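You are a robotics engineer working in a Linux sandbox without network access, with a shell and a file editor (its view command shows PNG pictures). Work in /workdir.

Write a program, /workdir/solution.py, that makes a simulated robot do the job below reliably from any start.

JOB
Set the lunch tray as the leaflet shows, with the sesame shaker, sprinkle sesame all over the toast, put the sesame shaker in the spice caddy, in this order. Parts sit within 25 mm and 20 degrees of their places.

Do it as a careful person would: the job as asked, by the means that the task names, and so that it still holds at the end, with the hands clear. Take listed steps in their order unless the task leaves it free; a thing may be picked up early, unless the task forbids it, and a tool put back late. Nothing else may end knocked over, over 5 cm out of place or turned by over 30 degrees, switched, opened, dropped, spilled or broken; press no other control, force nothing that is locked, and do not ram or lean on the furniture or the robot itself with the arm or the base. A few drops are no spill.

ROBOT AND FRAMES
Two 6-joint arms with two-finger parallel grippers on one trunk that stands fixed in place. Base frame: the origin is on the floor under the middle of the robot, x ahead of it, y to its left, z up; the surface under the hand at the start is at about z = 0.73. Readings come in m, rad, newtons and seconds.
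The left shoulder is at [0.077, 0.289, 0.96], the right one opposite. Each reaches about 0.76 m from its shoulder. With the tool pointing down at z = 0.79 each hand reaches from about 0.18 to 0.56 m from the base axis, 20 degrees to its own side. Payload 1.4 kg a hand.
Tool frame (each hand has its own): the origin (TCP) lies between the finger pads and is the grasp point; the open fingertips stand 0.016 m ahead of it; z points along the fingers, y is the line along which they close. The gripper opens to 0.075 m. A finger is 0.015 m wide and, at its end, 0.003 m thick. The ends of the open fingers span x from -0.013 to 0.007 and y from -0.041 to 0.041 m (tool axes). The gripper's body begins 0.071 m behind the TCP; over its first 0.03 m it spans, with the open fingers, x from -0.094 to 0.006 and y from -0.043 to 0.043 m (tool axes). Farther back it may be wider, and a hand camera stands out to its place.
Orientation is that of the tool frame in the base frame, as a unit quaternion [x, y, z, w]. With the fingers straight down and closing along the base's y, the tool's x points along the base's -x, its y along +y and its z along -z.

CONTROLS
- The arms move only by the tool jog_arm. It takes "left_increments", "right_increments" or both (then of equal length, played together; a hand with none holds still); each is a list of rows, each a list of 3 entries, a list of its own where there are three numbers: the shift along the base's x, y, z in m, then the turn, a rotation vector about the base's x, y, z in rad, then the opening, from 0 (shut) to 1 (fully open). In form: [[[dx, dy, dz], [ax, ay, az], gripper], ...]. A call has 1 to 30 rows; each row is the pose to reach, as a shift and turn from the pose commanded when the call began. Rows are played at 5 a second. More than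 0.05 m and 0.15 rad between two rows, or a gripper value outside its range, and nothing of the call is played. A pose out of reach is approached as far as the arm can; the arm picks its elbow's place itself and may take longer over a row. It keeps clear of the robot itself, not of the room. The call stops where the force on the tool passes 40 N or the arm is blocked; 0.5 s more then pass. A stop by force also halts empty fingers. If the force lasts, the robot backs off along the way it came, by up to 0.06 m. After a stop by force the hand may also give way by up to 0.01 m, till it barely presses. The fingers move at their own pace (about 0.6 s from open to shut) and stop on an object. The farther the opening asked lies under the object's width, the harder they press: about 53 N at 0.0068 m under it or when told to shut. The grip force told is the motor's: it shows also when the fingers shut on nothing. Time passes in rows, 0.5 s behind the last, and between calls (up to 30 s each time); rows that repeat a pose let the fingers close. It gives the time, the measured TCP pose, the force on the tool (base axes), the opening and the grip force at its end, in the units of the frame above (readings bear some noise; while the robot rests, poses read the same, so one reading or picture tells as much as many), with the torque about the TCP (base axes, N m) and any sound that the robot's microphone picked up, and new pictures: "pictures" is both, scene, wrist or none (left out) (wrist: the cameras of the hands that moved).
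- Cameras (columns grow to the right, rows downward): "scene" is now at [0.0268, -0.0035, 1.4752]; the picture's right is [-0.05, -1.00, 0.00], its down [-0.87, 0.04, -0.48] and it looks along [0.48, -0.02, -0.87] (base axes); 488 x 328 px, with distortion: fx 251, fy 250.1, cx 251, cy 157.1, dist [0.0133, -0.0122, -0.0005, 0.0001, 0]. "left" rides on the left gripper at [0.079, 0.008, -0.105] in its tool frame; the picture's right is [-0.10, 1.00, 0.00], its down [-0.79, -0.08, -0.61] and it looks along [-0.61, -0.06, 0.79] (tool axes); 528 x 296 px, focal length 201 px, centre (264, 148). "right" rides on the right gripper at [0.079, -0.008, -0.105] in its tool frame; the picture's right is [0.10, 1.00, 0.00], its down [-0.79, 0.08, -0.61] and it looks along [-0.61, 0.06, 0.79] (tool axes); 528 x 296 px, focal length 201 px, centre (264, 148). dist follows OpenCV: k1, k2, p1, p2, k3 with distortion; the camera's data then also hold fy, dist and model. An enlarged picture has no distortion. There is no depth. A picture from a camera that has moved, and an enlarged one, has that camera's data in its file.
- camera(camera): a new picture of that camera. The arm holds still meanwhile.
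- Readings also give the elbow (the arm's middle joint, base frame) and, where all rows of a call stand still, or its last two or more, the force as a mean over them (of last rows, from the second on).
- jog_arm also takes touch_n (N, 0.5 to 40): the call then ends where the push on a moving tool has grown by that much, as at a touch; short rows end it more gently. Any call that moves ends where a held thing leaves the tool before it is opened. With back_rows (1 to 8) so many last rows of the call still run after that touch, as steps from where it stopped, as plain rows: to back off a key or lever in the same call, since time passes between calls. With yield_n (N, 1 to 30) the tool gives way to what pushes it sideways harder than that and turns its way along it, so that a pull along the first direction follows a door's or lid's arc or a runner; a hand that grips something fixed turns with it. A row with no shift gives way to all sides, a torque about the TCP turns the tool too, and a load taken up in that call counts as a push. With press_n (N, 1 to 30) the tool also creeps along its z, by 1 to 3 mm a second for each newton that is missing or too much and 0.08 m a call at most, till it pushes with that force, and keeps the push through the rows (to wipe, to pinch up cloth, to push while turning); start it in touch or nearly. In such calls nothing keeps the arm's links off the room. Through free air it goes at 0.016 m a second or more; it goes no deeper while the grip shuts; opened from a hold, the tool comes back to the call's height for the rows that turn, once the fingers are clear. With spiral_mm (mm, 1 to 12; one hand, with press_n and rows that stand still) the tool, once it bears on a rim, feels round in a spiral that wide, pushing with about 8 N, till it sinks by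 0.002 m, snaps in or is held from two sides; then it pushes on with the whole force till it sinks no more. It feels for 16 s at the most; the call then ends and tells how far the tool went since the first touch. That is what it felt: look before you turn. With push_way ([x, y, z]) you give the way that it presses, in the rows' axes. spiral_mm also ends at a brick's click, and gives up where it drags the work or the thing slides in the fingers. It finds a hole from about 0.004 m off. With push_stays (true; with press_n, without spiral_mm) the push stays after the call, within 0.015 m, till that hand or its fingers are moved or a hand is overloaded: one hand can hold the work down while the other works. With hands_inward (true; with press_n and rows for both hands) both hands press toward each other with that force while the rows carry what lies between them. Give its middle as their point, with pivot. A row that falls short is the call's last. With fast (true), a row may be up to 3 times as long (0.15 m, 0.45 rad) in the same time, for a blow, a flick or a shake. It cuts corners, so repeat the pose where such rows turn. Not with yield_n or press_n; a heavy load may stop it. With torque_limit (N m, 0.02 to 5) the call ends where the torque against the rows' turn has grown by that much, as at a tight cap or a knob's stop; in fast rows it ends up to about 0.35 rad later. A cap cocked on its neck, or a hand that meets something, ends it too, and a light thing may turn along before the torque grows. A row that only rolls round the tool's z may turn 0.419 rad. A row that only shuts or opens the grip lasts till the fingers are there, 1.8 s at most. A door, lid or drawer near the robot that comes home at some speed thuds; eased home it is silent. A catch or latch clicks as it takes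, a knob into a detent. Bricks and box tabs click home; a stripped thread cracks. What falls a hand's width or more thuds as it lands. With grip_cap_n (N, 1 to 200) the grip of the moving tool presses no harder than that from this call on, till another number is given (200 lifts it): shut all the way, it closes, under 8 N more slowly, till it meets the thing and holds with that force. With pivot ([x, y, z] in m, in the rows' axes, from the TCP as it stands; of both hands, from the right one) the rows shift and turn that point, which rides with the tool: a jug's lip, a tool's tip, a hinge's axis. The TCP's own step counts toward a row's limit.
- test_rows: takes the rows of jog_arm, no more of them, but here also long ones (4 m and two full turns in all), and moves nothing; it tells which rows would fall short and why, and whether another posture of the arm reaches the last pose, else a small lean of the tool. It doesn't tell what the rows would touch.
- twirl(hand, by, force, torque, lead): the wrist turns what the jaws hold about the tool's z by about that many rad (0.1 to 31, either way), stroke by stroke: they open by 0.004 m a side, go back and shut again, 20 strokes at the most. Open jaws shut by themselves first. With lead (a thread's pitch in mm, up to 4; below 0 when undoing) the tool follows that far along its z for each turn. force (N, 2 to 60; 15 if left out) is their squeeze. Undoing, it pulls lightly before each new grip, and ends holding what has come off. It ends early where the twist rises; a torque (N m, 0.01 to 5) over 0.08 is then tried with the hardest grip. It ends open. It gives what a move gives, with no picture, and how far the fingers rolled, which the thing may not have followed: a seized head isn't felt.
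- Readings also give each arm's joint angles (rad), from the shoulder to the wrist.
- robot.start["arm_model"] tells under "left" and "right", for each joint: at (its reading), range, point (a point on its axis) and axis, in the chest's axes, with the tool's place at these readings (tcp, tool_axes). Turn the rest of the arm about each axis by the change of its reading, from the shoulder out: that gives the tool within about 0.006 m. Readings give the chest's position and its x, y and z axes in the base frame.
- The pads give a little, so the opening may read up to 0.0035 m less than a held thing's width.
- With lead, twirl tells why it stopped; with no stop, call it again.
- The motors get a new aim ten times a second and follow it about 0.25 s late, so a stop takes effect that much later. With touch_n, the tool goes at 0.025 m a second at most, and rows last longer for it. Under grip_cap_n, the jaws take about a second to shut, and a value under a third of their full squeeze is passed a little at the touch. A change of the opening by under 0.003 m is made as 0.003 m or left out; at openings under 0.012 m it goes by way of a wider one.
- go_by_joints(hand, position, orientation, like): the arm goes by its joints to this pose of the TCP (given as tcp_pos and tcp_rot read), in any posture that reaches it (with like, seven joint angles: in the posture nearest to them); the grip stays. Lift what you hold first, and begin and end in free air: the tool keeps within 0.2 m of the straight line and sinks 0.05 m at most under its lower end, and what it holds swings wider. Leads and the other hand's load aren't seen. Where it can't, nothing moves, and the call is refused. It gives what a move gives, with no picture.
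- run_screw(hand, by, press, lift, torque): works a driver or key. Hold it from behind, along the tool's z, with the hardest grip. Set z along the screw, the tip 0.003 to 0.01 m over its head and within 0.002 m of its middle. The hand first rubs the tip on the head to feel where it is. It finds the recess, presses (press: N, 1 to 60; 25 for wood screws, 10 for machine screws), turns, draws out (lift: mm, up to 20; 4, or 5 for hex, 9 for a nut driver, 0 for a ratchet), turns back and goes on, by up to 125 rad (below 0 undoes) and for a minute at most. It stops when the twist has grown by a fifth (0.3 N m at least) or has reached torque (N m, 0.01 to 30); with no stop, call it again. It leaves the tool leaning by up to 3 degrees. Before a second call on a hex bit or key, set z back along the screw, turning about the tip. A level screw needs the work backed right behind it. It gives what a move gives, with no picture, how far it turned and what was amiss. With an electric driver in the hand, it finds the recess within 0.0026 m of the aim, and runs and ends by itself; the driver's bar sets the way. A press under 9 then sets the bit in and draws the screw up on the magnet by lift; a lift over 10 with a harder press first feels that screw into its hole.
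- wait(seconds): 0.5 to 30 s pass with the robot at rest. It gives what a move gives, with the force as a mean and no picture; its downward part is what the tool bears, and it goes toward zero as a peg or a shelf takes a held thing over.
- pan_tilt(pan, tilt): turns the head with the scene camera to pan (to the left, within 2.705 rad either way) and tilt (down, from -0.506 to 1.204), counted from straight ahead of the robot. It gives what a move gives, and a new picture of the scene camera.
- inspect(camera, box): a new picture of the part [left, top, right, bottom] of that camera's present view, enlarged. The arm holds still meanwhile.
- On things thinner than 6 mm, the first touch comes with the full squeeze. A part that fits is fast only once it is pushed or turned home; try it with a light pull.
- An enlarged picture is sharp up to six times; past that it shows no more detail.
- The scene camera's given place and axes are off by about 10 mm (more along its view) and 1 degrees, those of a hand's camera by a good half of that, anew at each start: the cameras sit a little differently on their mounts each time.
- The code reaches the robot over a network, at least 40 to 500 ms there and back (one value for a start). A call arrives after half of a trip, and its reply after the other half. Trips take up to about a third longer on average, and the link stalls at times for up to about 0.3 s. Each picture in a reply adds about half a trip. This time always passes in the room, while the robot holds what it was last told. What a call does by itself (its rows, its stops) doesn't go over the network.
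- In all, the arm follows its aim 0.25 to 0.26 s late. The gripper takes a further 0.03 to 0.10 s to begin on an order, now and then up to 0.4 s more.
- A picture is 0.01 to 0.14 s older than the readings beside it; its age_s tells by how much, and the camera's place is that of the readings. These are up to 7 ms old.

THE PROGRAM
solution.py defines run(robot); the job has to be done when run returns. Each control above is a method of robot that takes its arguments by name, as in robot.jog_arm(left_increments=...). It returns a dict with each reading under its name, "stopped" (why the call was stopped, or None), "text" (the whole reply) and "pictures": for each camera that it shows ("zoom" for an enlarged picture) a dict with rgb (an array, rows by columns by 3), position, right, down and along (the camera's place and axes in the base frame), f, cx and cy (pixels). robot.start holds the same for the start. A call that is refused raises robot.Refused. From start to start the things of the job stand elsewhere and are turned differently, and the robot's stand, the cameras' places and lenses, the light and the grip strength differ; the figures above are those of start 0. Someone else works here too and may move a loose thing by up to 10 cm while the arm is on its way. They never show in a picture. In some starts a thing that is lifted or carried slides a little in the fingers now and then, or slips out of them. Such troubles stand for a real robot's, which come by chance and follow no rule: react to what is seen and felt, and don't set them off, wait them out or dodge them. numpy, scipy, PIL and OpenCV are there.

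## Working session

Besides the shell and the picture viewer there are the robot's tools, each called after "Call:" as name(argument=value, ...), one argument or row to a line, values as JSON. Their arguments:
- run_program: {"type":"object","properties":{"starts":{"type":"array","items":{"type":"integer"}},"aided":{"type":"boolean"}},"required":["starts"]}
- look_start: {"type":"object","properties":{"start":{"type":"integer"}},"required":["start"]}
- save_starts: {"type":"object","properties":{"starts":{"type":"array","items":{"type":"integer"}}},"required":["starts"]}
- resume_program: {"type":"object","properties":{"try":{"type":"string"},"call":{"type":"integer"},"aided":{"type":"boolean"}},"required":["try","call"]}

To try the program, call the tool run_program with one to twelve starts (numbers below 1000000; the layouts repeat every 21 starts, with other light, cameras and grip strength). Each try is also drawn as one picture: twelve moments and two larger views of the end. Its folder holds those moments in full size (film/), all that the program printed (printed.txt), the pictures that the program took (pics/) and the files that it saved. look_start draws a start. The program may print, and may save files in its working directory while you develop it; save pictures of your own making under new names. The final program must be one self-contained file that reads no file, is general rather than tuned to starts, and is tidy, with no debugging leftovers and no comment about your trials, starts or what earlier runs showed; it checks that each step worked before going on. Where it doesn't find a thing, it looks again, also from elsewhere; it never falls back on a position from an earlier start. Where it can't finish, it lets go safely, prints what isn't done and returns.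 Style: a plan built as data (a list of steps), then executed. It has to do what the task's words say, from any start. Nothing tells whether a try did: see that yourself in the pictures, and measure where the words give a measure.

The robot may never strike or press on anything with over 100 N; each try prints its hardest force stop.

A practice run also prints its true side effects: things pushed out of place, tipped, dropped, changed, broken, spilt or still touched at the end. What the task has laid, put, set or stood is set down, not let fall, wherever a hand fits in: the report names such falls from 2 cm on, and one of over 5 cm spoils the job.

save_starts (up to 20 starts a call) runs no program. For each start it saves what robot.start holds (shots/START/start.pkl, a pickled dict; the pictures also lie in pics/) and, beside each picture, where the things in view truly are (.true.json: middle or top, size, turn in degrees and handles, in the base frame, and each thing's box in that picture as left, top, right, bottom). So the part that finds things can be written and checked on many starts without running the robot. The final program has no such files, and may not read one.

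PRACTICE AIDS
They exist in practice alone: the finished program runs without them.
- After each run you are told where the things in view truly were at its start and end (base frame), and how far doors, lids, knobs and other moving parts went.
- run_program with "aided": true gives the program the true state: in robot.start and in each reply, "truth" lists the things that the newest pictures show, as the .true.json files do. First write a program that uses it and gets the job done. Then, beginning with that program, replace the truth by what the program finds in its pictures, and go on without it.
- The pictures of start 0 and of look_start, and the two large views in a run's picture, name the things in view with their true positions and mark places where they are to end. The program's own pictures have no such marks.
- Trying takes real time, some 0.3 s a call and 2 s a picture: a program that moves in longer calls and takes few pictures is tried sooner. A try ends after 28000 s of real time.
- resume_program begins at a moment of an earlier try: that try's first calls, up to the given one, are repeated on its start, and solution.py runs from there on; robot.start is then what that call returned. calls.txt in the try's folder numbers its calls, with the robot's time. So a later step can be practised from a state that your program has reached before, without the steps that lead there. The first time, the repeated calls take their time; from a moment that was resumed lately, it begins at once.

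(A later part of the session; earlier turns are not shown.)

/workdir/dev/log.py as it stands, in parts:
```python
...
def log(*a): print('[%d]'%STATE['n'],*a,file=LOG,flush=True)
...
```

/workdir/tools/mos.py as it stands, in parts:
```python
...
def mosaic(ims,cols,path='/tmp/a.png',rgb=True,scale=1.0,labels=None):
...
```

```bash
cd /workdir; for s in 91 1 13 44; do echo "== $s"; python3 - <<E
import re
out='';
for l in open('runs/056_start$s/log.txt'):
    m=re.search(r'shake before model ([\d.]+) true (\d+) after model ([\d.]+) true (\d+)',l)
    if m: out+=' %.0f/%s>%s'%(float(m[1]),m[2],m[4])
    elif 'dose spots' in l: print('   ',re.search(r'spots (\[.*?\])',l)[1],re.search(r'way (\[.*?\])',l)[1],out); out=''
    elif 'seeds' in l or 'TAKE shaker' in l or 'FIRM' in l or 'SLID' in l or 'TROUBLE' in l: print(l.strip()[:110])
E
done
```

```text
== 91
[68] TAKE shaker left tilt 56 at [-2.1 -0.6 52.3] cock [0.0, 0.0, 0.0] cost 4.3 cpu 7
[82] seeds [0 0 0 0 0 0 0 0 0] n 44 on 3
    [4 3 0 1 2 3 4] [ 60. 340.]  116/117>117 118/119>120 121/122>122 122/123>123 123/123>125 124/125>126 126/126>127
[122] seeds [15  2  1  4 26 32  3  7 10] n 206 on 147
    [7 6 1 2 3 6 7] [ 70. 350.]  122/123>123 124/125>125 126/127>128 128/129>129 129/129>130 131/131>131 131/131>133
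[163] seeds [47 58 21 21 26 37 51 63 17] n 607 on 480
== 1
[44] TROUBLE the plate slipped out of the fingers
[87] TAKE shaker left tilt 56 at [-1.9  1.1 52.3] cock [0.0, 0.0, 0.0] cost 4.4 cpu 9
[103] seeds [0 0 0 0 0 0 0 0 0] n 59 on 7
    [4 3 0 1 2 3 4] [60. 30.]  116/117>117 118/119>120 120/121>123 122/123>124 124/125>124 124/125>126 125/126>127
[145] seeds [ 6  0  1 18 42 17  0  6  8] n 223 on 142
    [7 6 0 1 2 6 7] [60. 30.]  122/123>124 124/125>126 127/128>128 128/129>130 129/130>131 130/131>132 132/133>133
[186] seeds [27 51 25 23 42 37 84 20  9] n 529 on 432
    [8 8 8] [70. 40.]  128/129>129 130/131>131 133/133>135
[211] seeds [28 59 27 26 39 35 89 21 17] n 573 on 467
== 13
[62] TAKE shaker left tilt 56 at [-2.1  0.6 52.3] cock [0.0, 0.0, 0.0] cost 4.3 cpu 7
[83] seeds [0 0 0 0 0 0 0 0 0] n 30 on 1
    [4 3 0 1 2 3 4] [60. 10.]  116/117>118 118/119>120 121/122>123 122/123>124 123/124>125 124/125>126 126/127>127
[123] seeds [ 3  2 18  5  1  1 10 21  5] n 135 on 96
    [5 4 0 1 3 4 5] [60. 10.]  122/123>120 124/122>123 127/125>125 128/126>126 129/127>128 131/129>128 132/130>129
[163] seeds [19 20 19 25  4 54 18 24 24] n 344 on 276
    [4 4 4] [70. 20.]  128/126>126 130/128>129 133/131>131
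[188] seeds [20 24 19 23  8 57 19 20 23] n 363 on 290
[189]   NOT FIRM
[206] TAKE shaker left tilt 52 at [-0.5  0.8 54. ] cock [0.0, 0.0, 0.0] cost 4.2 cpu 12
[221] seeds [23 25 18 17  5 43 26 25 21] n 343 on 274
    [4 4 4] [170.  50.]  122/120>120 124/123>123 127/125>125
[245] seeds [18 25 17 18  6 46 27 25 23] n 364 on 283
    [4 4 4] [170.  40.]  123/122>122 125/124>124 128/127>126
[269] seeds [17 25 20 16  5 49 26 26 25] n 381 on 288
    [4 4 4] [170.  40.]  124/120>121 127/123>123 129/125>125
[293] seeds [19 25 17 19  6 50 27 24 23] n 380 on 291
[294]   NOT FIRM
[310] TAKE shaker left tilt 56 at [-1.9  1.1 52.3] cock [0.0, 0.0, 0.0] cost 4.2 cpu 18
[325] seeds [19 22 22 22  8 50 17 26 25] n 373 on 291
    [4 4 4] [220.  30.]  122/122>123 124/124>125 127/127>128
[349] seeds [18 20 20 18  8 54 18 25 22] n 366 on 287
    [4 4 4] [220.  30.]  123/120>116 125/118>119 128/120>122
[373] seeds [18 22 20 19  9 55 16 23 23] n 384 on 291
    [4 4 4] [220.  30.]  124/118>118 126/120>121 129/122>123
[397] seeds [17 21 21 20  8 51 24 27 23] n 384 on 295
    [4 4 4] [220.  30.]  126/119>120 128/121>122 130/124>125
[421] seeds [15 22 20 20  9 51 23 26 25] n 389 on 302
    [4 0 0 4] [220.  30.]  127/120>121 129/123>123 131/125>126 133/126>127
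[449] seeds [16 22 21 19  9 50 24 28 24] n 396 on 303
    [4 4 4] [220.  30.]  129/123>124 131/125>126 134/128>129
[473] seeds [15 21 21 22 10 51 26 28 25] n 403 on 308
    [4 0 0 4] [220.  30.]  130/120>120 132/121>123 134/123>125 134/124>124
[501] seeds [16 22 21 20 11 53 25 25 20] n 388 on 298
== 44
[66] TAKE shaker left tilt 47 at [-0.6 -0.6 54.1] cock [0.0, 0.0, 0.0] cost 5.0 cpu 7
[82] seeds [0 0 0 0 0 0 0 0 0] n 51 on 2
    [4 3 0 1 2 3 4] [ 70. 300.]  116/118>118 118/120>121 121/123>123 122/124>124 123/125>125 125/126>126 126/128>127
[122] seeds [ 5  2  0 10 22  5  2  3 32] n 207 on 114
    [7 6 0 1 2 6 7] [170. 310.]  122/131>130 125/133>133 127/136>135 128/137>137 129/134>130 131/129>129 132/130>130
[162] seeds [52  2 19 30 27 11 14 80 45] n 504 on 390
    [6 5 1 5 6] [170. 310.]  128/127>127 130/129>129 132/131>131 132/128>128 132/128>127
[194] seeds [50  2 16 37 23 11 13 80 42] n 484 on 372
[213] TAKE shaker left tilt 52 at [-0.5  0.8 54. ] cock [0.0, 0.0, 0.0] cost 4.3 cpu 13
[229] seeds [61  2 19 30 28 13 17 83 43] n 511 on 397
    [5 1 1 5] [80. 50.]  125/127>127 127/129>130 130/132>132 131/133>133
[260] seeds [58  2 16 30 24 12 16 80 40] n 506 on 387
    [5 1 1 5] [170.  50.]  127/129>129 129/132>132 132/134>134 133/136>133
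[288] seeds [59  2 16 30 21 11 16 89 36] n 525 on 396
[289]   NOT FIRM
[307] TAKE shaker left tilt 52 at [-0.5  0.8 54. ] cock [0.0, 0.0, 0.0] cost 4.3 cpu 18
[319] seeds [61  4 16 30 30 13 17 80 45] n 527 on 404
    [5 1 1 5] [70. 50.]  124/125>126 127/128>128 130/130>130 131/131>132
[350] seeds [52  4 18 34 26 16 14 81 46] n 523 on 392
    [6 1 1 6] [170.  50.]  126/128>128 130/131>131 132/133>133 133/134>135
[378] seeds [50  3 18 36 24 16 18 83 47] n 537 on 404
    [1 1 1] [170.  50.]  129/129>129 132/132>132 134/134>134
[402] seeds [50  4 18 34 26 19 18 79 43] n 522 on 398
[403]   NOT FIRM
[422] TAKE shaker left tilt 52 at [-0.5  0.8 54. ] cock [0.0, 0.0, 0.0] cost 4.2 cpu 24
[434] seeds [48  4 14 32 30 15 15 75 45] n 521 on 393
    [6 5 1 2 5 6] [80. 50.]  124/125>126 126/128>128 129/130>131 130/132>132 131/133>133 132/134>134
[473] seeds [55  3 17 33 25 16 16 85 40] n 538 on 406
    [1 1 1] [170.  50.]  129/131>131 131/133>133 134/136>136
[497] seeds [52  5 17 32 25 26 15 83 40] n 544 on 412
    [6 1 1 6] [190.  70.]  130/132>132 132/134>134 135/137>137 136/138>138
[525] seeds [53  5 17 34 26 25 17 86 40] n 555 on 420
[526]   NOT FIRM
[544] TAKE shaker left tilt 52 at [-0.2 -0.9 54. ] cock [0.0, 0.0, 0.0] cost 4.2 cpu 30
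[559] seeds [56  8 13 35 27 25 15 85 45] n 551 on 427
    [6 2 1 2 6] [170. 270.]  124/125>126 127/128>128 130/131>131 131/132>129 132/129>130
[591] seeds [59  7 14 36 25 21 17 85 44] n 549 on 429
[592]   NOT FIRM
[611] TAKE shaker left tilt 52 at [-0.5  0.8 54. ] cock [0.0, 0.0, 0.0] cost 4.2 cpu 35
[626] seeds [53  6 15 34 28 24 16 82 41] n 546 on 414
    [2 1 1 2] [70. 50.]  124/126>126 127/128>128 129/131>131 131/132>132
[657] seeds [58  7 16 33 26 21 16 83 40] n 545 on 417
    [1 1 1] [70. 50.]  127/123>123 130/126>126 132/128>128
[685] seeds [56  6 15 34 25 20 17 89 42] n 552 on 419
[701] TROUBLE the shaker gives too little sesame
[716] TROUBLE the shaker gives too little sesame
[731] TAKE shaker left tilt 0 at [ 1. -0. 54.] cock [0.0, 0.0, 0.0] cost 0.3 cpu 53
```

```bash
cd /workdir; for r in 036 037; do echo == $r; sed -n '/^POUR_ANGLES\|^def run(robot):$/,$p' runs/${r}_start0/solution.py | tail -32 | grep -n "for k\|for .* in\|fast\|amp" | cut -c1-220; grep -h -i "amp\|deg" runs/${r}_start0/log.txt | cut -c1-120 | head -12; done; python3 - <<'E'
import pickle,sys,numpy as np,cv2
sys.path.insert(0,'tools')
from mos import mosaic
ims=[];labs=[]
for r in ('036','037'):
    o=pickle.load(open(f'runs/{r}_start0/pour.pkl','rb'))
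    for d in o:
        ims.append(np.clip(d['plan'],0,255).astype(np.uint8)); labs.append(f"{r} {d.get('amp')} {d.get('n')}")
print(len(ims))
mosaic(ims,5,'/tmp/a.png',labels=labs,scale=0.9)
E
grep -n "shaker" src/b_things.py
```

```text
== 036
4:        log('FINAL',' '.join('%s%s'%(s.thing[:3],((apply(inverse(tr),T[NAMES[s.thing]]['centre'])-s.place)[:2]*1000).round().astype(int)) for s in PLAN if s.anchor=='tray'))
22:        for k,(amp,fast,n) in enumerate(KINDS):
25:            low,high=(arm.joints(shifted(sh,-back*sh[:3,2])@arm.grip)[0] for back in (0.0,amp))
27:            arm.play([high,low]*n,fast=fast); after=arm.tool@inverse(arm.grip)
29:            out.append(dict(plan=snap(),shaker=sh,before=before,after=after,amp=amp))
== 037
4:        log('FINAL',' '.join('%s%s'%(s.thing[:3],((apply(inverse(tr),T[NAMES[s.thing]]['centre'])-s.place)[:2]*1000).round().astype(int)) for s in PLAN if s.anchor=='tray'))
21:        for order,amp,n in (([0,2,8,6],0.045,1),([1,3,7,5],0.045,1),([6,8,2,0],0.045,2),([5,7,3,1],0.04,1),([0,2,8,6],0.055,1),([1,3,7,5],0.045,1),([0,2,8,6],0.045,1),([1,3,7,5],0.055,1)):
23:            for k in order:
25:                low,high=(arm.joints(shifted(sh,-back*sh[:3,2])@arm.grip)[0] for back in (0.0,amp))
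27:                arm.play([high,low]*n,fast=True)
29:            out.append(dict(plan=snap(),shakers=shs,amp=amp,n=n))
24
94:    "shaker": Shape(
135:    "shaker": cylinder(0.021, 0.086),
143:    "shaker": np.vstack([circle(0.021, 0.0, 8), circle(0.021, 0.058, 8), circle(0.012, 0.086, 4)]),
178:    "shaker": Hold([(0, 0, 0.052)], 0.014, 0.042, 0.066, 200, 24, sag=0.01, slide=0.034),
199:    "shaker": Fall(0.021, 0.086, [("glass", (-0.7, 1.0), BOTTLE), ("moss", (-0.2, 1.5), COLLAR)],
```

View /tmp/a.png

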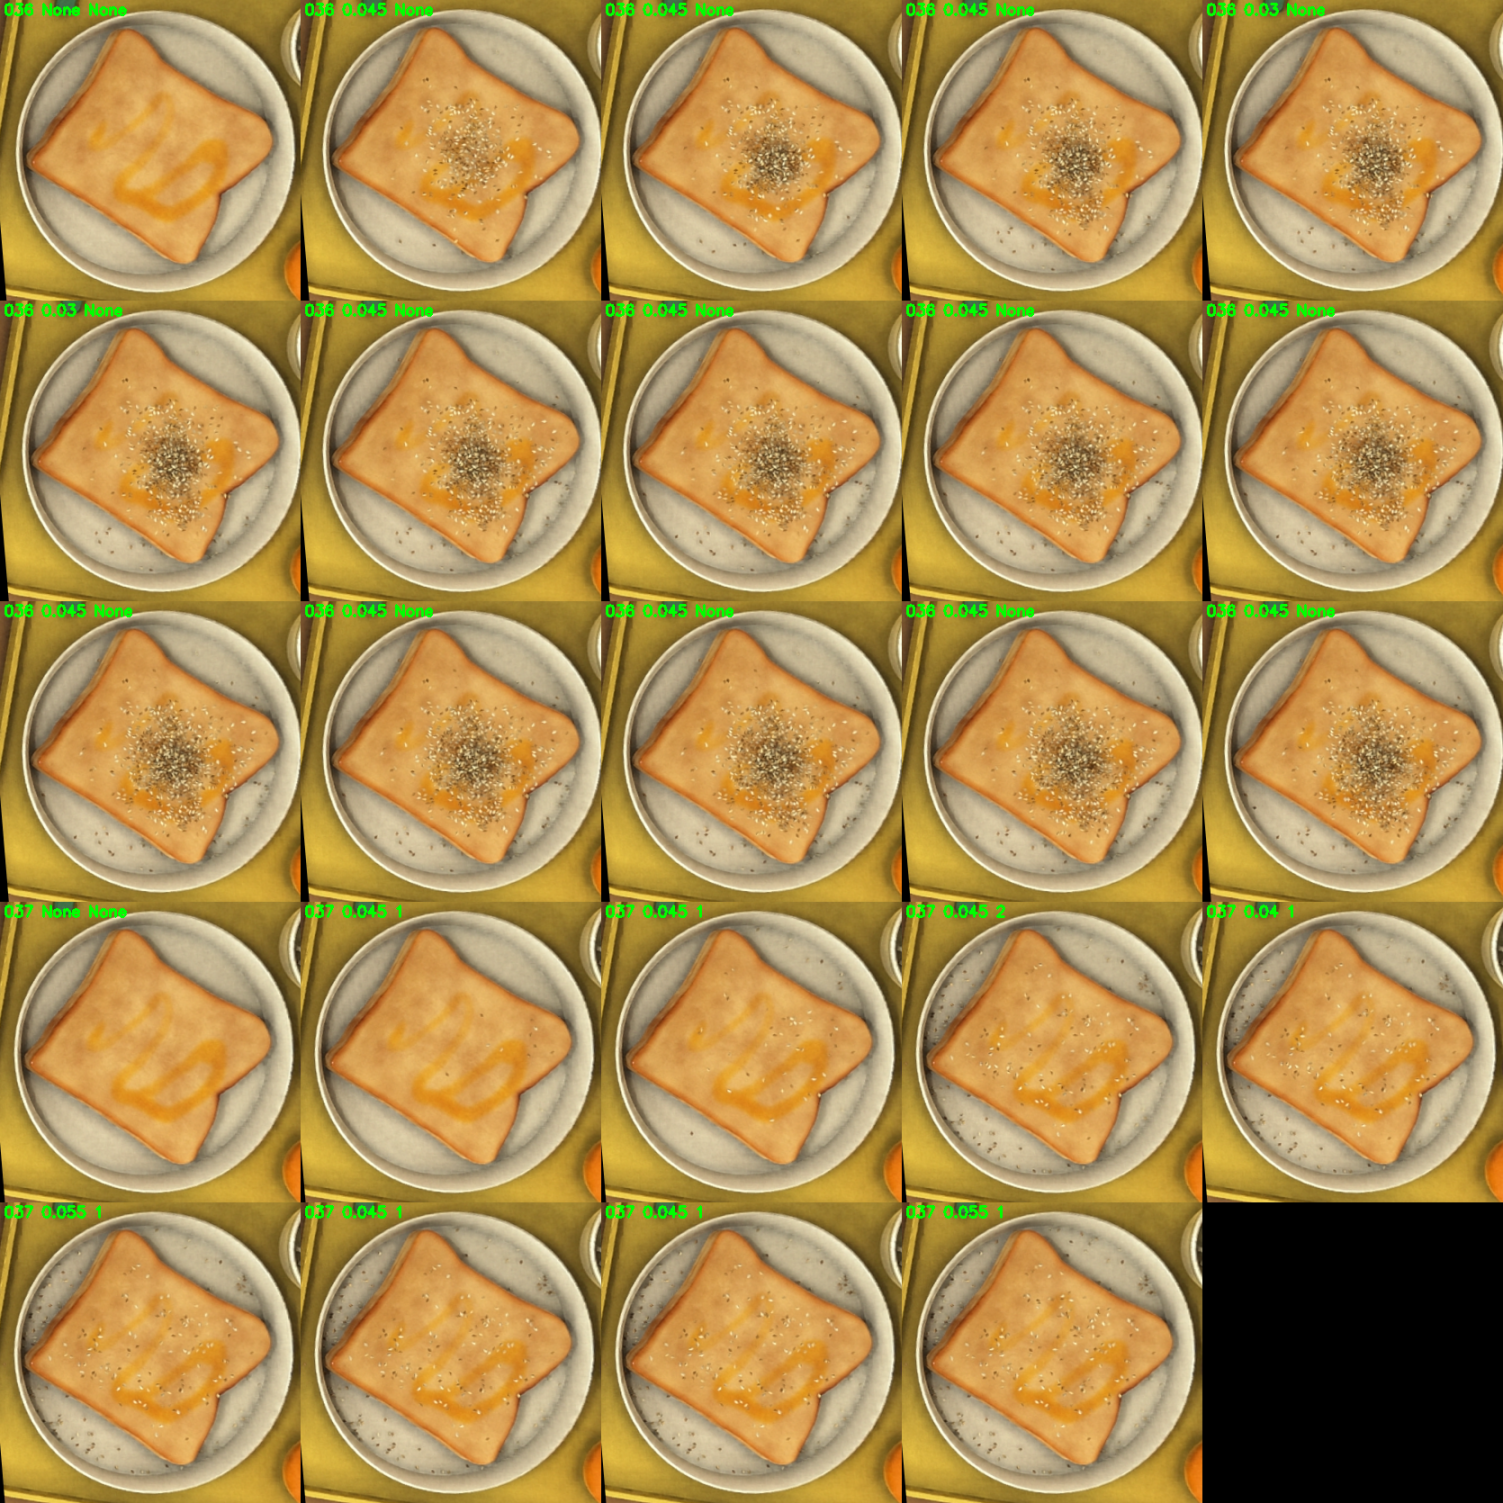

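```bash
cd /workdir; grep -E "look|dose|TAKE|FIRM" runs/056_start44/log.txt | sed -n '/TAKE shaker/,$p' | sed -E 's/ d \[[^]]*\]//; s/(tra|pla|bow|sal|mil|man|jel|spo|str|cad|hol|res) [0-9.]+\/[0-9]+ ?//g' | cut -c1-150 | head -34; sed -n 90,102p src/b_things.py; ls runs/056_start44/pics | head -5; ls runs/056_start44/pics | wc -l; python3 tools/mos.py 2 1.4 runs/056_start44/v123.jpg runs/056_start44/v130.jpg runs/056_start44/v083.jpg runs/056_start44/v163.jpg 2>&1 | tail -1; ls runs/056_start44/v1*.jpg | tr '\n' ' '
```

```text
[66] TAKE shaker left tilt 47 at [-0.6 -0.6 54.1] cock [0.0, 0.0, 0.0] cost 5.0 cpu 7
[69] look l shaker sha 0.94/16 | shaker pos [494.5 174.6 730. ] tilt 0.0 TRUE [0.527, 0.173, 0.773] z0 0.73 tilt 0 yaw 4.0
[72] look l shaker sha 0.95/19 | shaker pos [494.5 175.9 730. ] tilt 0.0 TRUE [0.527, 0.173, 0.773] z0 0.73 tilt 0 yaw 4.0
[79] look l None sha 0.97/30 | shaker pos [492.8 177.1 741.6] tilt 0.4 TRUE [0.525, 0.175, 0.784] z0 0.741 tilt 1 yaw 4.0
[83] look l None sha 0.83/30 | shaker pos [301.  441.1 743.5] tilt 0.8 TRUE [0.331, 0.436, 0.783] z0 0.738 tilt 3 yaw 47.0
[86] look l plate sha 0.93/30 | shaker pos [424.9  70.7 784.4] tilt 0.6 TRUE [0.455, 0.069, 0.827] z0 0.783 tilt 1 yaw -10.0
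[119] look l None sha 0.97/30 | shaker pos [423.2  68.8 783.9] tilt 0.5 TRUE [0.453, 0.066, 0.826] z0 0.782 tilt 2 yaw -11.0
[119]   dose spots [4 3 0 1 2 3 4] tips [116.  118.4 121.  122.2 123.4 124.6 125.8] way [ 70. 300.] mouth [67. 71. 78. 81. 83. 83. 86.]
[123] look l None sha 0.87/30 | shaker pos [299.1 441.2 744.1] tilt 0.6 TRUE [0.331, 0.435, 0.783] z0 0.739 tilt 2 yaw 49.0
[126] look l plate sha 0.97/31 | shaker pos [321.3 120.3 769.5] tilt 0.6 TRUE [0.351, 0.116, 0.81] z0 0.764 tilt 5 yaw 6.0
[159] look l None sha 0.94/31 | shaker pos [324.3 115.7 768.6] tilt 1.4 TRUE [0.356, 0.116, 0.81] z0 0.765 tilt 3 yaw 0.0
[159]   dose spots [7 6 0 1 2 6 7] tips [122.  124.4 127.  128.2 129.4 130.6 131.8] way [170. 310.] mouth [81. 86. 91. 91. 95. 97. 99.]
[163] look l None sha 0.97/31 | shaker pos [302.2 439.3 742.6] tilt 0.6 TRUE [0.334, 0.435, 0.782] z0 0.738 tilt 3 yaw 29.0
[166] look l plate sha 0.94/31 | shaker pos [293.7  93.7 787.8] tilt 0.4 TRUE [0.325, 0.092, 0.829] z0 0.784 tilt 3 yaw 0.0
[191] look l None sha 0.90/30 | shaker pos [294.2  88.8 785. ] tilt 0.9 TRUE [0.328, 0.091, 0.827] z0 0.78 tilt 10 yaw -1.0
[191]   dose spots [6 5 1 5 6] tips [128.  130.4 131.9 131.9 131.9] way [170. 310.] mouth [90. 93. 96. 96. 98.]
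[197] look l None sha 0.90/30 | shaker pos [300.8 438.6 743.1] tilt 0.4 TRUE [0.333, 0.44, 0.783] z0 0.736 tilt 9 yaw 28.0
[199] look l None sha 0.93/30 | shaker pos [301.3 439.3 743.7] tilt 0.6 TRUE [0.334, 0.44, 0.783] z0 0.736 tilt 9 yaw 28.0
[213] TAKE shaker left tilt 52 at [-0.5  0.8 54. ] cock [0.0, 0.0, 0.0] cost 4.3 cpu 13
[215] look l shaker sha 1.00/16 | shaker pos [306.2 458.1 730. ] tilt 0.0 TRUE [0.337, 0.454, 0.773] z0 0.73 tilt 0 yaw 28.0
[217] look l shaker sha 1.00/18 | shaker pos [308.4 456.9 730. ] tilt 0.0 TRUE [0.337, 0.454, 0.773] z0 0.73 tilt 0 yaw 28.0
[226] look l None sha 1.00/29 | shaker pos [310.8 458.5 744. ] tilt 0.2 TRUE [0.339, 0.455, 0.786] z0 0.743 tilt 0 yaw 28.0
[230] look l None sha 1.00/29 | shaker pos [299.6 439.9 743. ] tilt 0.3 TRUE [0.327, 0.436, 0.784] z0 0.741 tilt 0 yaw 28.0
[234] look l plate sha 0.78/18 | shaker pos [194.   38.6 785.3] tilt 0.8 TRUE [0.226, 0.037, 0.827] z0 0.784 tilt 2 yaw -64.0
[256] look l None sha 0.80/20 | shaker pos [193.6  37.8 783.7] tilt 1.4 TRUE [0.225, 0.036, 0.826] z0 0.782 tilt 2 yaw -64.0
[256]   dose spots [5 1 1 5] tips [124.5 126.9 129.5 130.7] way [80. 50.] mouth [74. 79. 83. 86.]
[261] look l None sha 0.38/34 | shaker pos [300.2 439.1 743.6] tilt 0.6 TRUE [0.338, 0.423, 0.773] z0 0.73 tilt 1 yaw 16.0
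[264] look l plate sha 0.35/34 | shaker pos [267.4 118.7 765.6] tilt 0.5 TRUE [0.289, 0.106, 0.797] z0 0.753 tilt 1 yaw -53.0
[285] look l None sha 0.44/34 | shaker pos [267.2 113.4 766.4] tilt 1.2 TRUE [0.292, 0.104, 0.797] z0 0.753 tilt 1 yaw -53.0
[285]   dose spots [5 1 1 5] tips [126.9 129.3 131.9 133.1] way [170.  50.] mouth [75. 80. 85. 87.]
[289] look l None sha 0.75/32 | shaker pos [301.  435.9 740.6] tilt 0.8 TRUE [0.337, 0.427, 0.774] z0 0.73 tilt 4 yaw 22.0
[289]   NOT FIRM
[292] look l None sha 1.00/31 | shaker pos [299.8 440.7 738.8] tilt 0.6 TRUE [0.335, 0.431, 0.774] z0 0.73 tilt 2 yaw 21.0
[294] look l None sha 1.00/31 | shaker pos [300.  439.2 739.3] tilt 0.2 TRUE [0.335, 0.431, 0.776] z0 0.732 tilt 3 yaw 22.0
        [probe for z in (0.036, 0.046, 0.07, 0.09, 0.112, 0.121)
         for probe in (("red", 1 / 6, circle(0.0005, z)), ("red", -1 / 6, circle(0.011, z)))]
        + [("red", -0.2, circle(0.0005, z)) for z in (0.012, 0.022, 0.132, 0.14)],
        needs=0.4),
    "shaker": Shape(
        [("collar", COLLAR)],
        [("moss", 1.0, circle(0.0108, 0.082)), ("moss", -1.2, circle(0.019, 0.084)), ("moss", -0.7, circle(0.003, 0.085))],
        needs=0.35, body=BOTTLE),
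    "caddy": Shape(
        [("walnut", np.vstack([oblong(0.050, 0.040, 0.006, z) for z in (0.0, 0.021)]))],
        [("walnut", 0.8, oblong(0.046, 0.036, 0.006, 0.012)), ("walnut", 0.2, oblong(0.030, 0.022, 0.006, 0.012)),
         ("walnut", -1.0, oblong(0.058, 0.048, 0.010, 0.012))],
        np.pi, needs=0.4),
000_left.json
000_left.png
000_right.json
000_right.png
000_scene.json
642
AttributeError: 'NoneType' object has no attribute 'shape'
runs/056_start44/v119.jpg runs/056_start44/v123.jpg runs/056_start44/v126.jpg runs/056_start44/v159.jpg runs/056_start44/v163.jpg runs/056_start44/v166.jpg runs/056_start44/v191.jpg runs/056_start44/v197.jpg runs/056_start44/v199.jpg 
```

```bash
cd /workdir; cat src/c_vision.py
```

```text
# ---------------------------------------------------------------- pictures

TRAY_HUE = np.array([1.0, 0.81, 0.29])
MAP_CELL = 0.005
NEAR = 0.13  # edges that are nearer to a camera are measured in steps of more than a pixel


class View:
    """A picture with its pinhole camera; the camera's frame has x right, y down and z along."""

    def __init__(self, picture, gains=(1.0, 1.0, 1.0), pose=None):
        self.rgb = np.minimum(picture["rgb"] * np.float32(gains), 255)
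        self.given = frame(picture["position"], Rotation.from_matrix(
            np.c_[picture["right"], picture["down"], picture["along"]]).as_matrix())
        self.pose = self.given if pose is None else pose
        self.f, self.centre = picture["f"], np.array([picture["cx"], picture["cy"]]) - 0.5
        self.size = np.array(self.rgb.shape[1::-1])
        self.blocked = np.zeros(self.rgb.shape[:2], np.float32)
        self.layers = {}

    def local(self, points):
        return (np.asarray(points) - self.pose[:3, 3]) @ self.pose[:3, :3]

    def project(self, points):
        p = self.local(points)
        return self.f * p[..., :2] / np.maximum(p[..., 2:], 1e-3) + self.centre

    def rays(self, pixels):
        p = (np.asarray(pixels, float) - self.centre) / self.f
        return unit(np.concatenate([p, np.ones_like(p[..., :1])], -1) @ self.pose[:3, :3].T)

    def on_level(self, pixels, z):
        rays = self.rays(pixels)
        return self.pose[:3, 3] + rays * ((z - self.pose[2, 3]) / rays[..., 2:])

    def mask(self, points, margin=0):
        """Where the convex hull of the points lies in the picture."""
        mask = np.zeros(self.rgb.shape[:2], np.uint8)
        points = points[self.local(points)[:, 2] > 0.01]
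        if len(points) > 2:
            hull = cv2.convexHull(np.round(self.project(points)).astype(np.int32))
            cv2.fillConvexPoly(mask, hull, 1)
            if margin:
                cv2.polylines(mask, [hull], True, 1, 2 * margin)
        return mask.astype(np.float32)

    def block(self, points, margin=3):
        self.blocked = np.maximum(self.blocked, self.mask(points, margin))

    def layer(self, colour):
        """How much each pixel is of that colour, from 0 to 1."""
        if not self.layers:
            r, g, b = np.moveaxis(cv2.GaussianBlur(self.rgb, (0, 0), 0.6) + 3.0, -1, 0)
            gr, br = g / r, b / r
            wood = (abs(gr - 0.70) < 0.05) & (abs(br - 0.42) < 0.08)
            hue = (g - b) / np.maximum(r - b, 1)
            level, tint = (np.median(r[wood]), np.median(hue[wood])) if wood.mean() > 0.02 else (150.0, 0.49)
            m = self.layers
            m["blue"] = ramp(br, 0.85, 1.1) * ramp(b / g, 1.06, 1.22) * ramp(b, 30, 50)
            m["purple"] = ramp(b / g, 1.12, 1.35) * ramp(gr, 0.95, 0.82) * ramp(br, 0.7, 0.9)
            m["green"] = ramp(gr, 0.92, 1.2) * ramp(g / b, 1.1, 1.25)
            m["pale"] = ramp(br, 0.53, 0.72) * ramp(r / level, 0.4, 0.55) * ramp(gr, 0.72, 0.8) * (1 - m["green"])
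            m["yellow"] = ramp(gr - br, 0.37, 0.47) * ramp(gr, 0.70, 0.75) * ramp(gr, 1.1, 1.02)
            glare = ramp(r, 225, 250)
            m["orange"] = ramp(gr - 0.1 * glare, 0.63, 0.56) * ramp(br - 0.1 * glare, 0.32, 0.22) * ramp(gr - br, 0.17, 0.25)
            m["red"] = ramp(gr, 0.56, 0.42) * ramp(gr - br, 0.27, 0.19) * ramp(br, 0.7, 0.55)
            m["rosy"] = ramp(gr, 0.78, 0.62)
            m["walnut"] = ramp(tint - hue, 0.015, 0.075) * ramp(r / level, 1.1, 0.9) * ramp(gr, 0.45, 0.52) * ramp(br, 0.7, 0.6)
            m["moss"] = ramp(gr, 0.8, 1.05) * ramp(g / b, 1.1, 1.25) * ramp(r / level, 0.85, 0.6)
            m["collar"] = np.max([m["green"], m["moss"], ramp(np.maximum(r, g) / level, 0.25, 0.15)], 0)
            m["glass"] = ramp(br + 1.2 * gr, 1.44, 1.64) * ramp(r, 250, 220)
            m["crumb"] = 1 - m["pale"]
            m["carton"] = np.minimum(m["pale"] + m["blue"], 1)
            m["cup"] = np.minimum(m["pale"] + m["purple"], 1)
        return self.layers[colour]

    def plan_view(self, image, z, corner, shape, cell):
        """The image as it would lie on the level z: rows along the base's y, columns along its x."""
        k = np.array([[self.f, 0, self.centre[0]], [0, self.f, self.centre[1]], [0, 0, 1]])
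        plane = np.c_[[cell, 0, 0], [0, cell, 0], np.r_[corner, z] - self.pose[:3, 3]]
        return cv2.warpPerspective(image, k @ self.pose[:3, :3].T @ plane, tuple(shape),
                                   flags=cv2.INTER_LINEAR | cv2.WARP_INVERSE_MAP)


def sample(image, pixels, outside=0.0):
    pixels = np.asarray(pixels, np.float32)
    flat = pixels.reshape(-1, pixels.shape[-2], 2)
    values = cv2.remap(image, flat, None, cv2.INTER_LINEAR, borderValue=outside)
    return values.reshape(pixels.shape[:-1] + image.shape[2:])


def stitch(tiles):
    """One picture from enlarged parts of one camera's view."""
    f = tiles[0]["f"]
    spans = np.array([np.array([-t["cx"], -t["cy"], t["rgb"].shape[1] - t["cx"], t["rgb"].shape[0] - t["cy"]])
                      * f / t["f"] for t in tiles])
    low = spans[:, :2].min(0)
    size = (spans[:, 2:].max(0) - low).astype(int)
    rgb = np.zeros((size[1], size[0], 3), np.uint8)
    for t in tiles:
        k = f / t["f"]
        move = np.array([[k, 0, k * (0.5 - t["cx"]) - low[0] - 0.5], [0, k, k * (0.5 - t["cy"]) - low[1] - 0.5]])
        cv2.warpAffine(t["rgb"], move, tuple(size), rgb, cv2.INTER_LINEAR, cv2.BORDER_TRANSPARENT)
    return dict(tiles[0], rgb=rgb, f=f, cx=-low[0], cy=-low[1])


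def white_balance(picture):
    """Gains that give the tray its usual hue."""
    rgb = picture["rgb"].reshape(-1, 3).astype(float) + 1
    hue = rgb / rgb[:, :1]
    tray = (hue[:, 1] - hue[:, 2] > 0.44) & (abs(hue[:, 1] - 0.81) < 0.1) & (rgb[:, 0] > 100) & (rgb[:, 0] < 250)
    return TRAY_HUE / np.median(hue[tray], 0) if tray.sum() > 500 else np.ones(3)


def table_top(view, known):
    """The known map of the table with what a view adds to it: rows along the base's y, columns along its x."""
    bare = np.uint8((view.layer("glass") < 0.05) & (view.blocked == 0))
    bare = cv2.morphologyEx(bare, cv2.MORPH_OPEN, np.ones((int(view.f / 20),) * 2))
    edges, _ = cv2.findContours(bare, cv2.RETR_EXTERNAL, cv2.CHAIN_APPROX_SIMPLE)
    wood = cv2.fillPoly(np.zeros_like(bare), [max(edges, key=cv2.contourArea)], 1)
    plan = view.plan_view(wood, TABLE, TABLE_LOW, ((TABLE_HIGH - TABLE_LOW) / MAP_CELL).astype(int), MAP_CELL)
    inland = cv2.dilate(cv2.erode(plan, np.ones((21, 21))), np.ones((17, 17)))  # without the legs and the edge
    top = np.maximum(inland, known).astype(np.float32)
    return cv2.fillConvexPoly(top, cv2.convexHull(cv2.findNonZero(top)), 1) if top.any() else top


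def on_table(top, points):
    return sample(top, (points[..., :2] - TABLE_LOW) / MAP_CELL) > 0.5


def specks(plan):
    """Where a picture of the toast shows small spots that are darker or bluer than what is round them."""
    smooth = cv2.GaussianBlur(plan, (0, 0), 0.8)
    ground = cv2.medianBlur(np.clip(smooth, 0, 255).astype(np.uint8), 13).astype(np.float32)
    contrast = np.maximum(ground[..., 0] - smooth[..., 0], smooth[..., 2] - ground[..., 2]) / (ground[..., 0] + 10)
    return np.argwhere((contrast > 0.1) & (contrast == cv2.dilate(contrast, np.ones((3, 3)))))[:, ::-1]


def sticks_out(view, milk):
    """Whether a straw is seen to stand in the milk's hole."""
    leans = np.linspace(-0.2, 0.2, 17)
    ways = grid(leans, leans, [1.0])[:, None] * np.linspace(0.008, 0.045, 12)[:, None]
    return sample(view.layer("rosy"), view.project(apply(milk, ways + MILK_TOP * UP))).mean(1).max() > 0.55


def detect(view, name, low, high, z, yaws=None):
    """How well the best upright pose of a thing with its middle between two corners matches, and that pose."""
    shape = SHAPES[name]
    radius = max(np.linalg.norm(points[:, :2], axis=1).max() for _, _, points in shape.probes)
    cell = 0.005 if radius > 0.15 else 0.0025
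    reach = int(radius / cell) + 2
    corner = np.asarray(low) - reach * cell
    size = ((np.asarray(high) - low) / cell).astype(int) + 2 * reach + 1
    free = 1 - view.blocked
    plans = [[view.plan_view(image, z + points[0, 2], corner, size, cell) for image in (view.layer(colour) * free, free)]
             for colour, _, points in shape.probes]
    if yaws is None:
        yaws = [0.0] if shape.period is None else np.arange(0, shape.period, 2.0 / reach)
    best = (-np.inf, None)
    for yaw in yaws:
        total = 0.0
        for (plan, shown), (_, weight, points) in zip(plans, shape.probes):
            cells = np.round(points @ about(2, yaw).T / cell).astype(int) + reach
            kernel = np.zeros((2 * reach + 1,) * 2, np.float32)
            np.add.at(kernel, (cells[:, 1], cells[:, 0]), 1 / len(points))
            match, share = (cv2.matchTemplate(image, kernel, cv2.TM_CCORR) for image in (plan, shown))
            total = total + weight * match / np.maximum(0.8 * share + 0.2, 0.6 if weight > 0 else 0.0)
        _, score, _, at = cv2.minMaxLoc(total)
        if score > best[0]:
            best = (score, frame(np.r_[low + np.array(at) * cell, z], about(2, yaw)))
    return best


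def outline(view, points, spacing=5.0, most=70):
    """Points on the seen edge of a convex body, with their outward directions in the picture."""
    points = points[view.local(points)[:, 2] > 0.02]
    if len(points) < 3:
        return np.zeros((0, 3)), np.zeros((0, 2))
    pixels = view.project(points)
    ring = cv2.convexHull(pixels.astype(np.float32), returnPoints=False).ravel()
    ahead = np.roll(ring, -1)
    steps = pixels[ahead] - pixels[ring]
    lengths = np.linalg.norm(steps, axis=1) + 1e-9
    ends = np.cumsum(lengths)
    along = np.linspace(0, ends[-1], int(np.clip(ends[-1] / spacing, 16, 1500)), endpoint=False)
    k = np.searchsorted(ends, along, "right")
    share = 1 - (ends[k] - along) / lengths[k]
    found = points[ring[k]] + share[:, None] * (points[ahead[k]] - points[ring[k]])
    normals = steps[k] @ [[0, -1], [1, 0]] / lengths[k, None]
    pixels = view.project(found)
    inside = np.flatnonzero(np.all((pixels > 4) & (pixels < view.size - 5), 1))
    inside = inside[::len(inside) // most + 1]
    return found[inside], normals[inside]


def visible_edges(view, poses, names):
    """(name, colour, points, normals) of each outline, without what the robot or a nearer thing hides."""
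    edges, hidden = [], view.blocked
    order = sorted(poses, key=lambda n: np.inf if n == "tray" else np.linalg.norm(
        apply(poses[n], SHAPES[n].points).mean(0) - view.pose[:3, 3]))
    for name in order:
        for colour, points in SHAPES[name].outlines if name in names else []:
            found, normals = outline(view, apply(poses[name], points))
            if len(found):
                free = sample(hidden, view.project(found)) < 0.5
                if free.sum() > 3:
                    edges.append((name, colour, found[free], normals[free]))
        if SHAPES[name].hides:
            hidden = np.maximum(hidden, view.mask(apply(poses[name], SHAPES[name].points), 2))
    return edges


def find_edges(view, colour, points, normals, reach):
    """How far out along each normal the colour ends (pixels), and how clearly."""
    steps = np.arange(-reach - 3, reach + 3.1, 0.5)
    pixels = view.project(points)
    profile = sample(view.layer(colour), pixels[:, None] + steps[:, None] * normals[:, None])
    drop = (profile[:, 1:-11] + profile[:, 3:-9] - profile[:, 9:-3] - profile[:, 11:-1]) / 2
    k = np.argmax(drop * np.exp(-0.5 * (steps[6:-6] / reach) ** 2), 1)
    offset, clarity = steps[6:-6][k], drop[np.arange(len(k)), k]
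    fine = np.arange(-3, 3.1, 0.5)
    rgb = sample(view.rgb, pixels[:, None] + (offset[:, None] + fine)[..., None] * normals[:, None])
    change = rgb[:, -3:].mean(1) - rgb[:, :3].mean(1)
    slope = np.maximum(np.einsum("nkc,nc->nk", np.diff(rgb, axis=1), change), 0) ** 2
    offset = offset + slope @ (fine[1:] - 0.25) / (slope.sum(1) + 1e-9)
    return offset, clarity * (sample(view.blocked, pixels + offset[:, None] * normals, 1.0) < 0.5)


def align(view, poses, span):
    """Turns the view's camera by up to span (rad) so that the known things lie on their edges."""
    edges = visible_edges(view, poses, [n for n in poses if n != "leaflet"])
    steps = np.linspace(-span, span, 2 * int(span / 0.012) + 1)
    turns = grid(steps, steps, steps[::3] - steps[::3].mean())
    matrices, score = turn(turns), -2.0 * np.sum((turns / span) ** 2, 1)
    for _, colour, points, normals in edges:
        p = view.local(points[::2]) @ matrices
        pixels = view.f * p[..., :2] / np.maximum(p[..., 2:], 1e-3) + view.centre
        layer = cv2.GaussianBlur(view.layer(colour), (0, 0), 1.5)
        seen = sample(view.blocked, pixels, 1.0) < 0.5
        score += (seen * (sample(layer, pixels - 3 * normals[::2]) - sample(layer, pixels + 3 * normals[::2]))).sum(1)
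    view.pose = view.pose @ frame(rotation=matrices[np.argmax(score)])


def slid(view, name, pose, tool):
    """The pose of a held thing that suits a view best, where it may have slid down and swung between the fingers."""
    drops = np.arange(-0.012, HOLDS[name].slide + 0.008, 0.001)
    best = (-np.inf, pose)
    for swing in np.linspace(-0.48, 0.48, 17):
        swung = tool @ frame(rotation=about(1, swing)) @ inverse(tool) @ pose
        score = -0.12 * ramp(abs(swing), 0.0, 0.03) - 0.2 * abs(swing) - 0.04 * ramp(abs(drops), 0.0, 0.005)
        for colour, points in SHAPES[name].outlines:
            found, normals = outline(view, apply(swung, points), 2.0, 100)
            if len(found):
                pixels, layer = view.project(found - drops[:, None, None] * UP), view.layer(colour)
                contrast = sample(layer, pixels - 2 * normals) - sample(layer, pixels + 2 * normals)
                score += np.mean((sample(view.blocked, pixels, 1.0) < 0.5) * (contrast - 0.1), 1)
        if score.max() > best[0]:
            best = (score.max(), shifted(swung, -drops[np.argmax(score)] * UP))
    return best[1]


def fit(view, poses, spreads, camera=None, reaches=(8, 5, 3, 2, 2)):
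    """Moves the things, and the camera if it has a prior, till the outlines lie on the picture's edges.

    spreads gives, for each thing to use, how far its pose may be off (the covariance of a twist);
    camera is (expected pose, 6 x 6 covariance). Returns the new poses, the share of each outline that
    was found and the number of its points in view, and the information that the picture gave on the camera.
    """
    poses, first, names = dict(poses), dict(poses), list(spreads)
    column = {name: 6 + 6 * k for k, name in enumerate(names)}
    size = 6 + 6 * len(names)
    prior = block_diag(np.zeros((6, 6)), *[np.linalg.inv(spreads[name]) for name in names])
    expected, trust = (view.pose, np.eye(6) * 1e14) if camera is None else (camera[0], np.linalg.inv(camera[1]))
    for reach in reaches:
        blocks, seen = [], {name: np.zeros(2) for name in names}
        for name, colour, points, normals in visible_edges(view, poses, names):
            p = view.local(points)
            scale = np.clip(NEAR / p[:, 2:], 1, 3)
            offset, clarity = find_edges(view, colour, points, normals * scale, reach)
            seen[name] += np.sum((clarity > 0.25) & (abs(offset) < 1.5)), len(points)
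            pull = np.c_[normals, -np.sum(normals * p[:, :2], 1) / p[:, 2]] @ view.pose[:3, :3].T
            pull *= view.f / p[:, 2:] / scale
            rows = np.zeros((len(points), size))
            rows[:, :6] = -np.c_[pull, np.cross(points - view.pose[:3, 3], pull)]
            rows[:, column[name]:column[name] + 6] = np.c_[pull, np.cross(points - poses[name][:3, 3], pull)]
            blocks.append((rows, offset, ramp(clarity, 0.15, 0.45)))
        back = prior @ np.concatenate([np.zeros(6)] + [gap(poses[n], first[n]) for n in names])
        step = np.zeros(size)
        for tolerance in (reach, reach / 2, reach / 3, reach / 4):
            normal, right = prior.copy(), back.copy()
            for rows, offset, weight in blocks:
                weight = weight / (1 + ((offset - rows @ step) / max(tolerance, 0.7)) ** 2) ** 2
                mean, share = weight @ rows, 1 / (weight.sum() + 10.0)  # blur widens a whole outline alike
                normal += rows.T @ (rows * weight[:, None]) - share * np.outer(mean, mean)
                right += rows.T @ (offset * weight) - share * mean * (weight @ offset)
            shown = normal[:6, :6] - normal[:6, 6:] @ np.linalg.solve(normal[6:, 6:], normal[6:, :6])
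            normal[:6, :6] += trust
            right[:6] += trust @ gap(view.pose, expected)
            step = np.linalg.solve(normal, right)
        view.pose = nudged(view.pose, step[:6])
        for name in names:
            poses[name] = nudged(poses[name], step[column[name]:column[name] + 6])
    return poses, {name: (hits / max(count, 1), count) for name, (hits, count) in seen.items()}, shown



# ---------------------------------------------------------------- things that have fallen

def evidence(view, name, poses, top):
    """For each of a thing's looks, how much each pixel tells for it or against it; known things tell nothing."""
    def masks(names, margin):
        return [view.mask(apply(poses[other], SHAPES[other].points), margin) for other in names if other in poses]

    beyond = ~on_table(top, view.on_level(np.indices(view.size).T, TABLE))
    margin = int(view.f / 250) + 1
    known = np.max([view.blocked, beyond, *masks(set(SHAPES) - {"tray", "caddy", "plate", "toast"}, margin)], 0)
    china = np.clip(sum(masks(["plate"], margin)) - sum(masks(["toast"], 0)), 0, 1)
    return [np.interp(view.layer(colour), (0, 1), weights) * (1 - known) * (1 - china * (colour not in ("red", "blue", "moss")))
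            for colour, weights, _ in FALLS[name].looks]


def likely_points(view, name, poses, top):
    """The points of the table where a view shows most of a thing's colour, and little of it round about."""
    size = view.f * FALLS[name].length / np.linalg.norm(view.pose[:3, 3] - view.on_level(view.centre, TABLE))
    shown = np.maximum(evidence(view, name, poses, top), 0).sum(0)
    blobs = cv2.GaussianBlur(shown, (0, 0), size / 4) - cv2.GaussianBlur(shown, (0, 0), size / 2)
    peaks = np.argwhere(blobs == cv2.dilate(blobs, np.ones((int(size), int(size)))))
    return view.on_level(peaks[np.argsort(-blobs[tuple(peaks.T)])[:3], ::-1], TABLE + FALLS[name].radius)


def best_pose(views, name, point, poses, top):
    """How well a thing near a point matches some views, about 1 at best, and in which pose, lying or not."""
    fall = FALLS[name]
    sights = [(view, image * (np.linalg.norm(point - view.pose[:3, 3]) / view.f) ** 2, points[::4])
              for view in views for image, (_, _, points) in zip(evidence(view, name, poses, top), fall.looks)]

    def pose_of(x):
        rotation = about(2, x[3]) @ about(1, x[4])
        foot = point[:2] + x[:2] - rotation[:2, 2] * fall.length / 2
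        return frame(np.r_[foot, TABLE + x[2] - np.min(sights[0][2] @ rotation[2])], rotation)

    def misfit(x):
        pose, area = pose_of(x), 0.0
        for view, image, points in sights:
            hull = cv2.convexHull(np.round(view.project(apply(pose, points))).astype(np.int32))
            (u0, v0), (u1, v1) = np.clip([hull.min((0, 1)), hull.max((0, 1)) + 1], 0, view.size)
            if u1 > u0 and v1 > v0:
                mask = cv2.fillConvexPoly(np.zeros((v1 - v0, u1 - u0), np.float32), hull - [u0, v0], 1)
                area += np.sum(image[v0:v1, u0:u1] * mask)
        return x[2] - area / (2 * fall.radius * fall.length * len(views))

    bounds = [(-0.05, 0.05), (-0.05, 0.05), (0.0, 0.04), (-4.0, 4.0), (0.0, 2.2)]
    result = differential_evolution(misfit, bounds, strategy="rand1bin", maxiter=150, popsize=12, tol=0.005,
                                    mutation=(0.3, 0.8), recombination=0.9, seed=0, polish=False)
    return -result.fun, pose_of(result.x)
```

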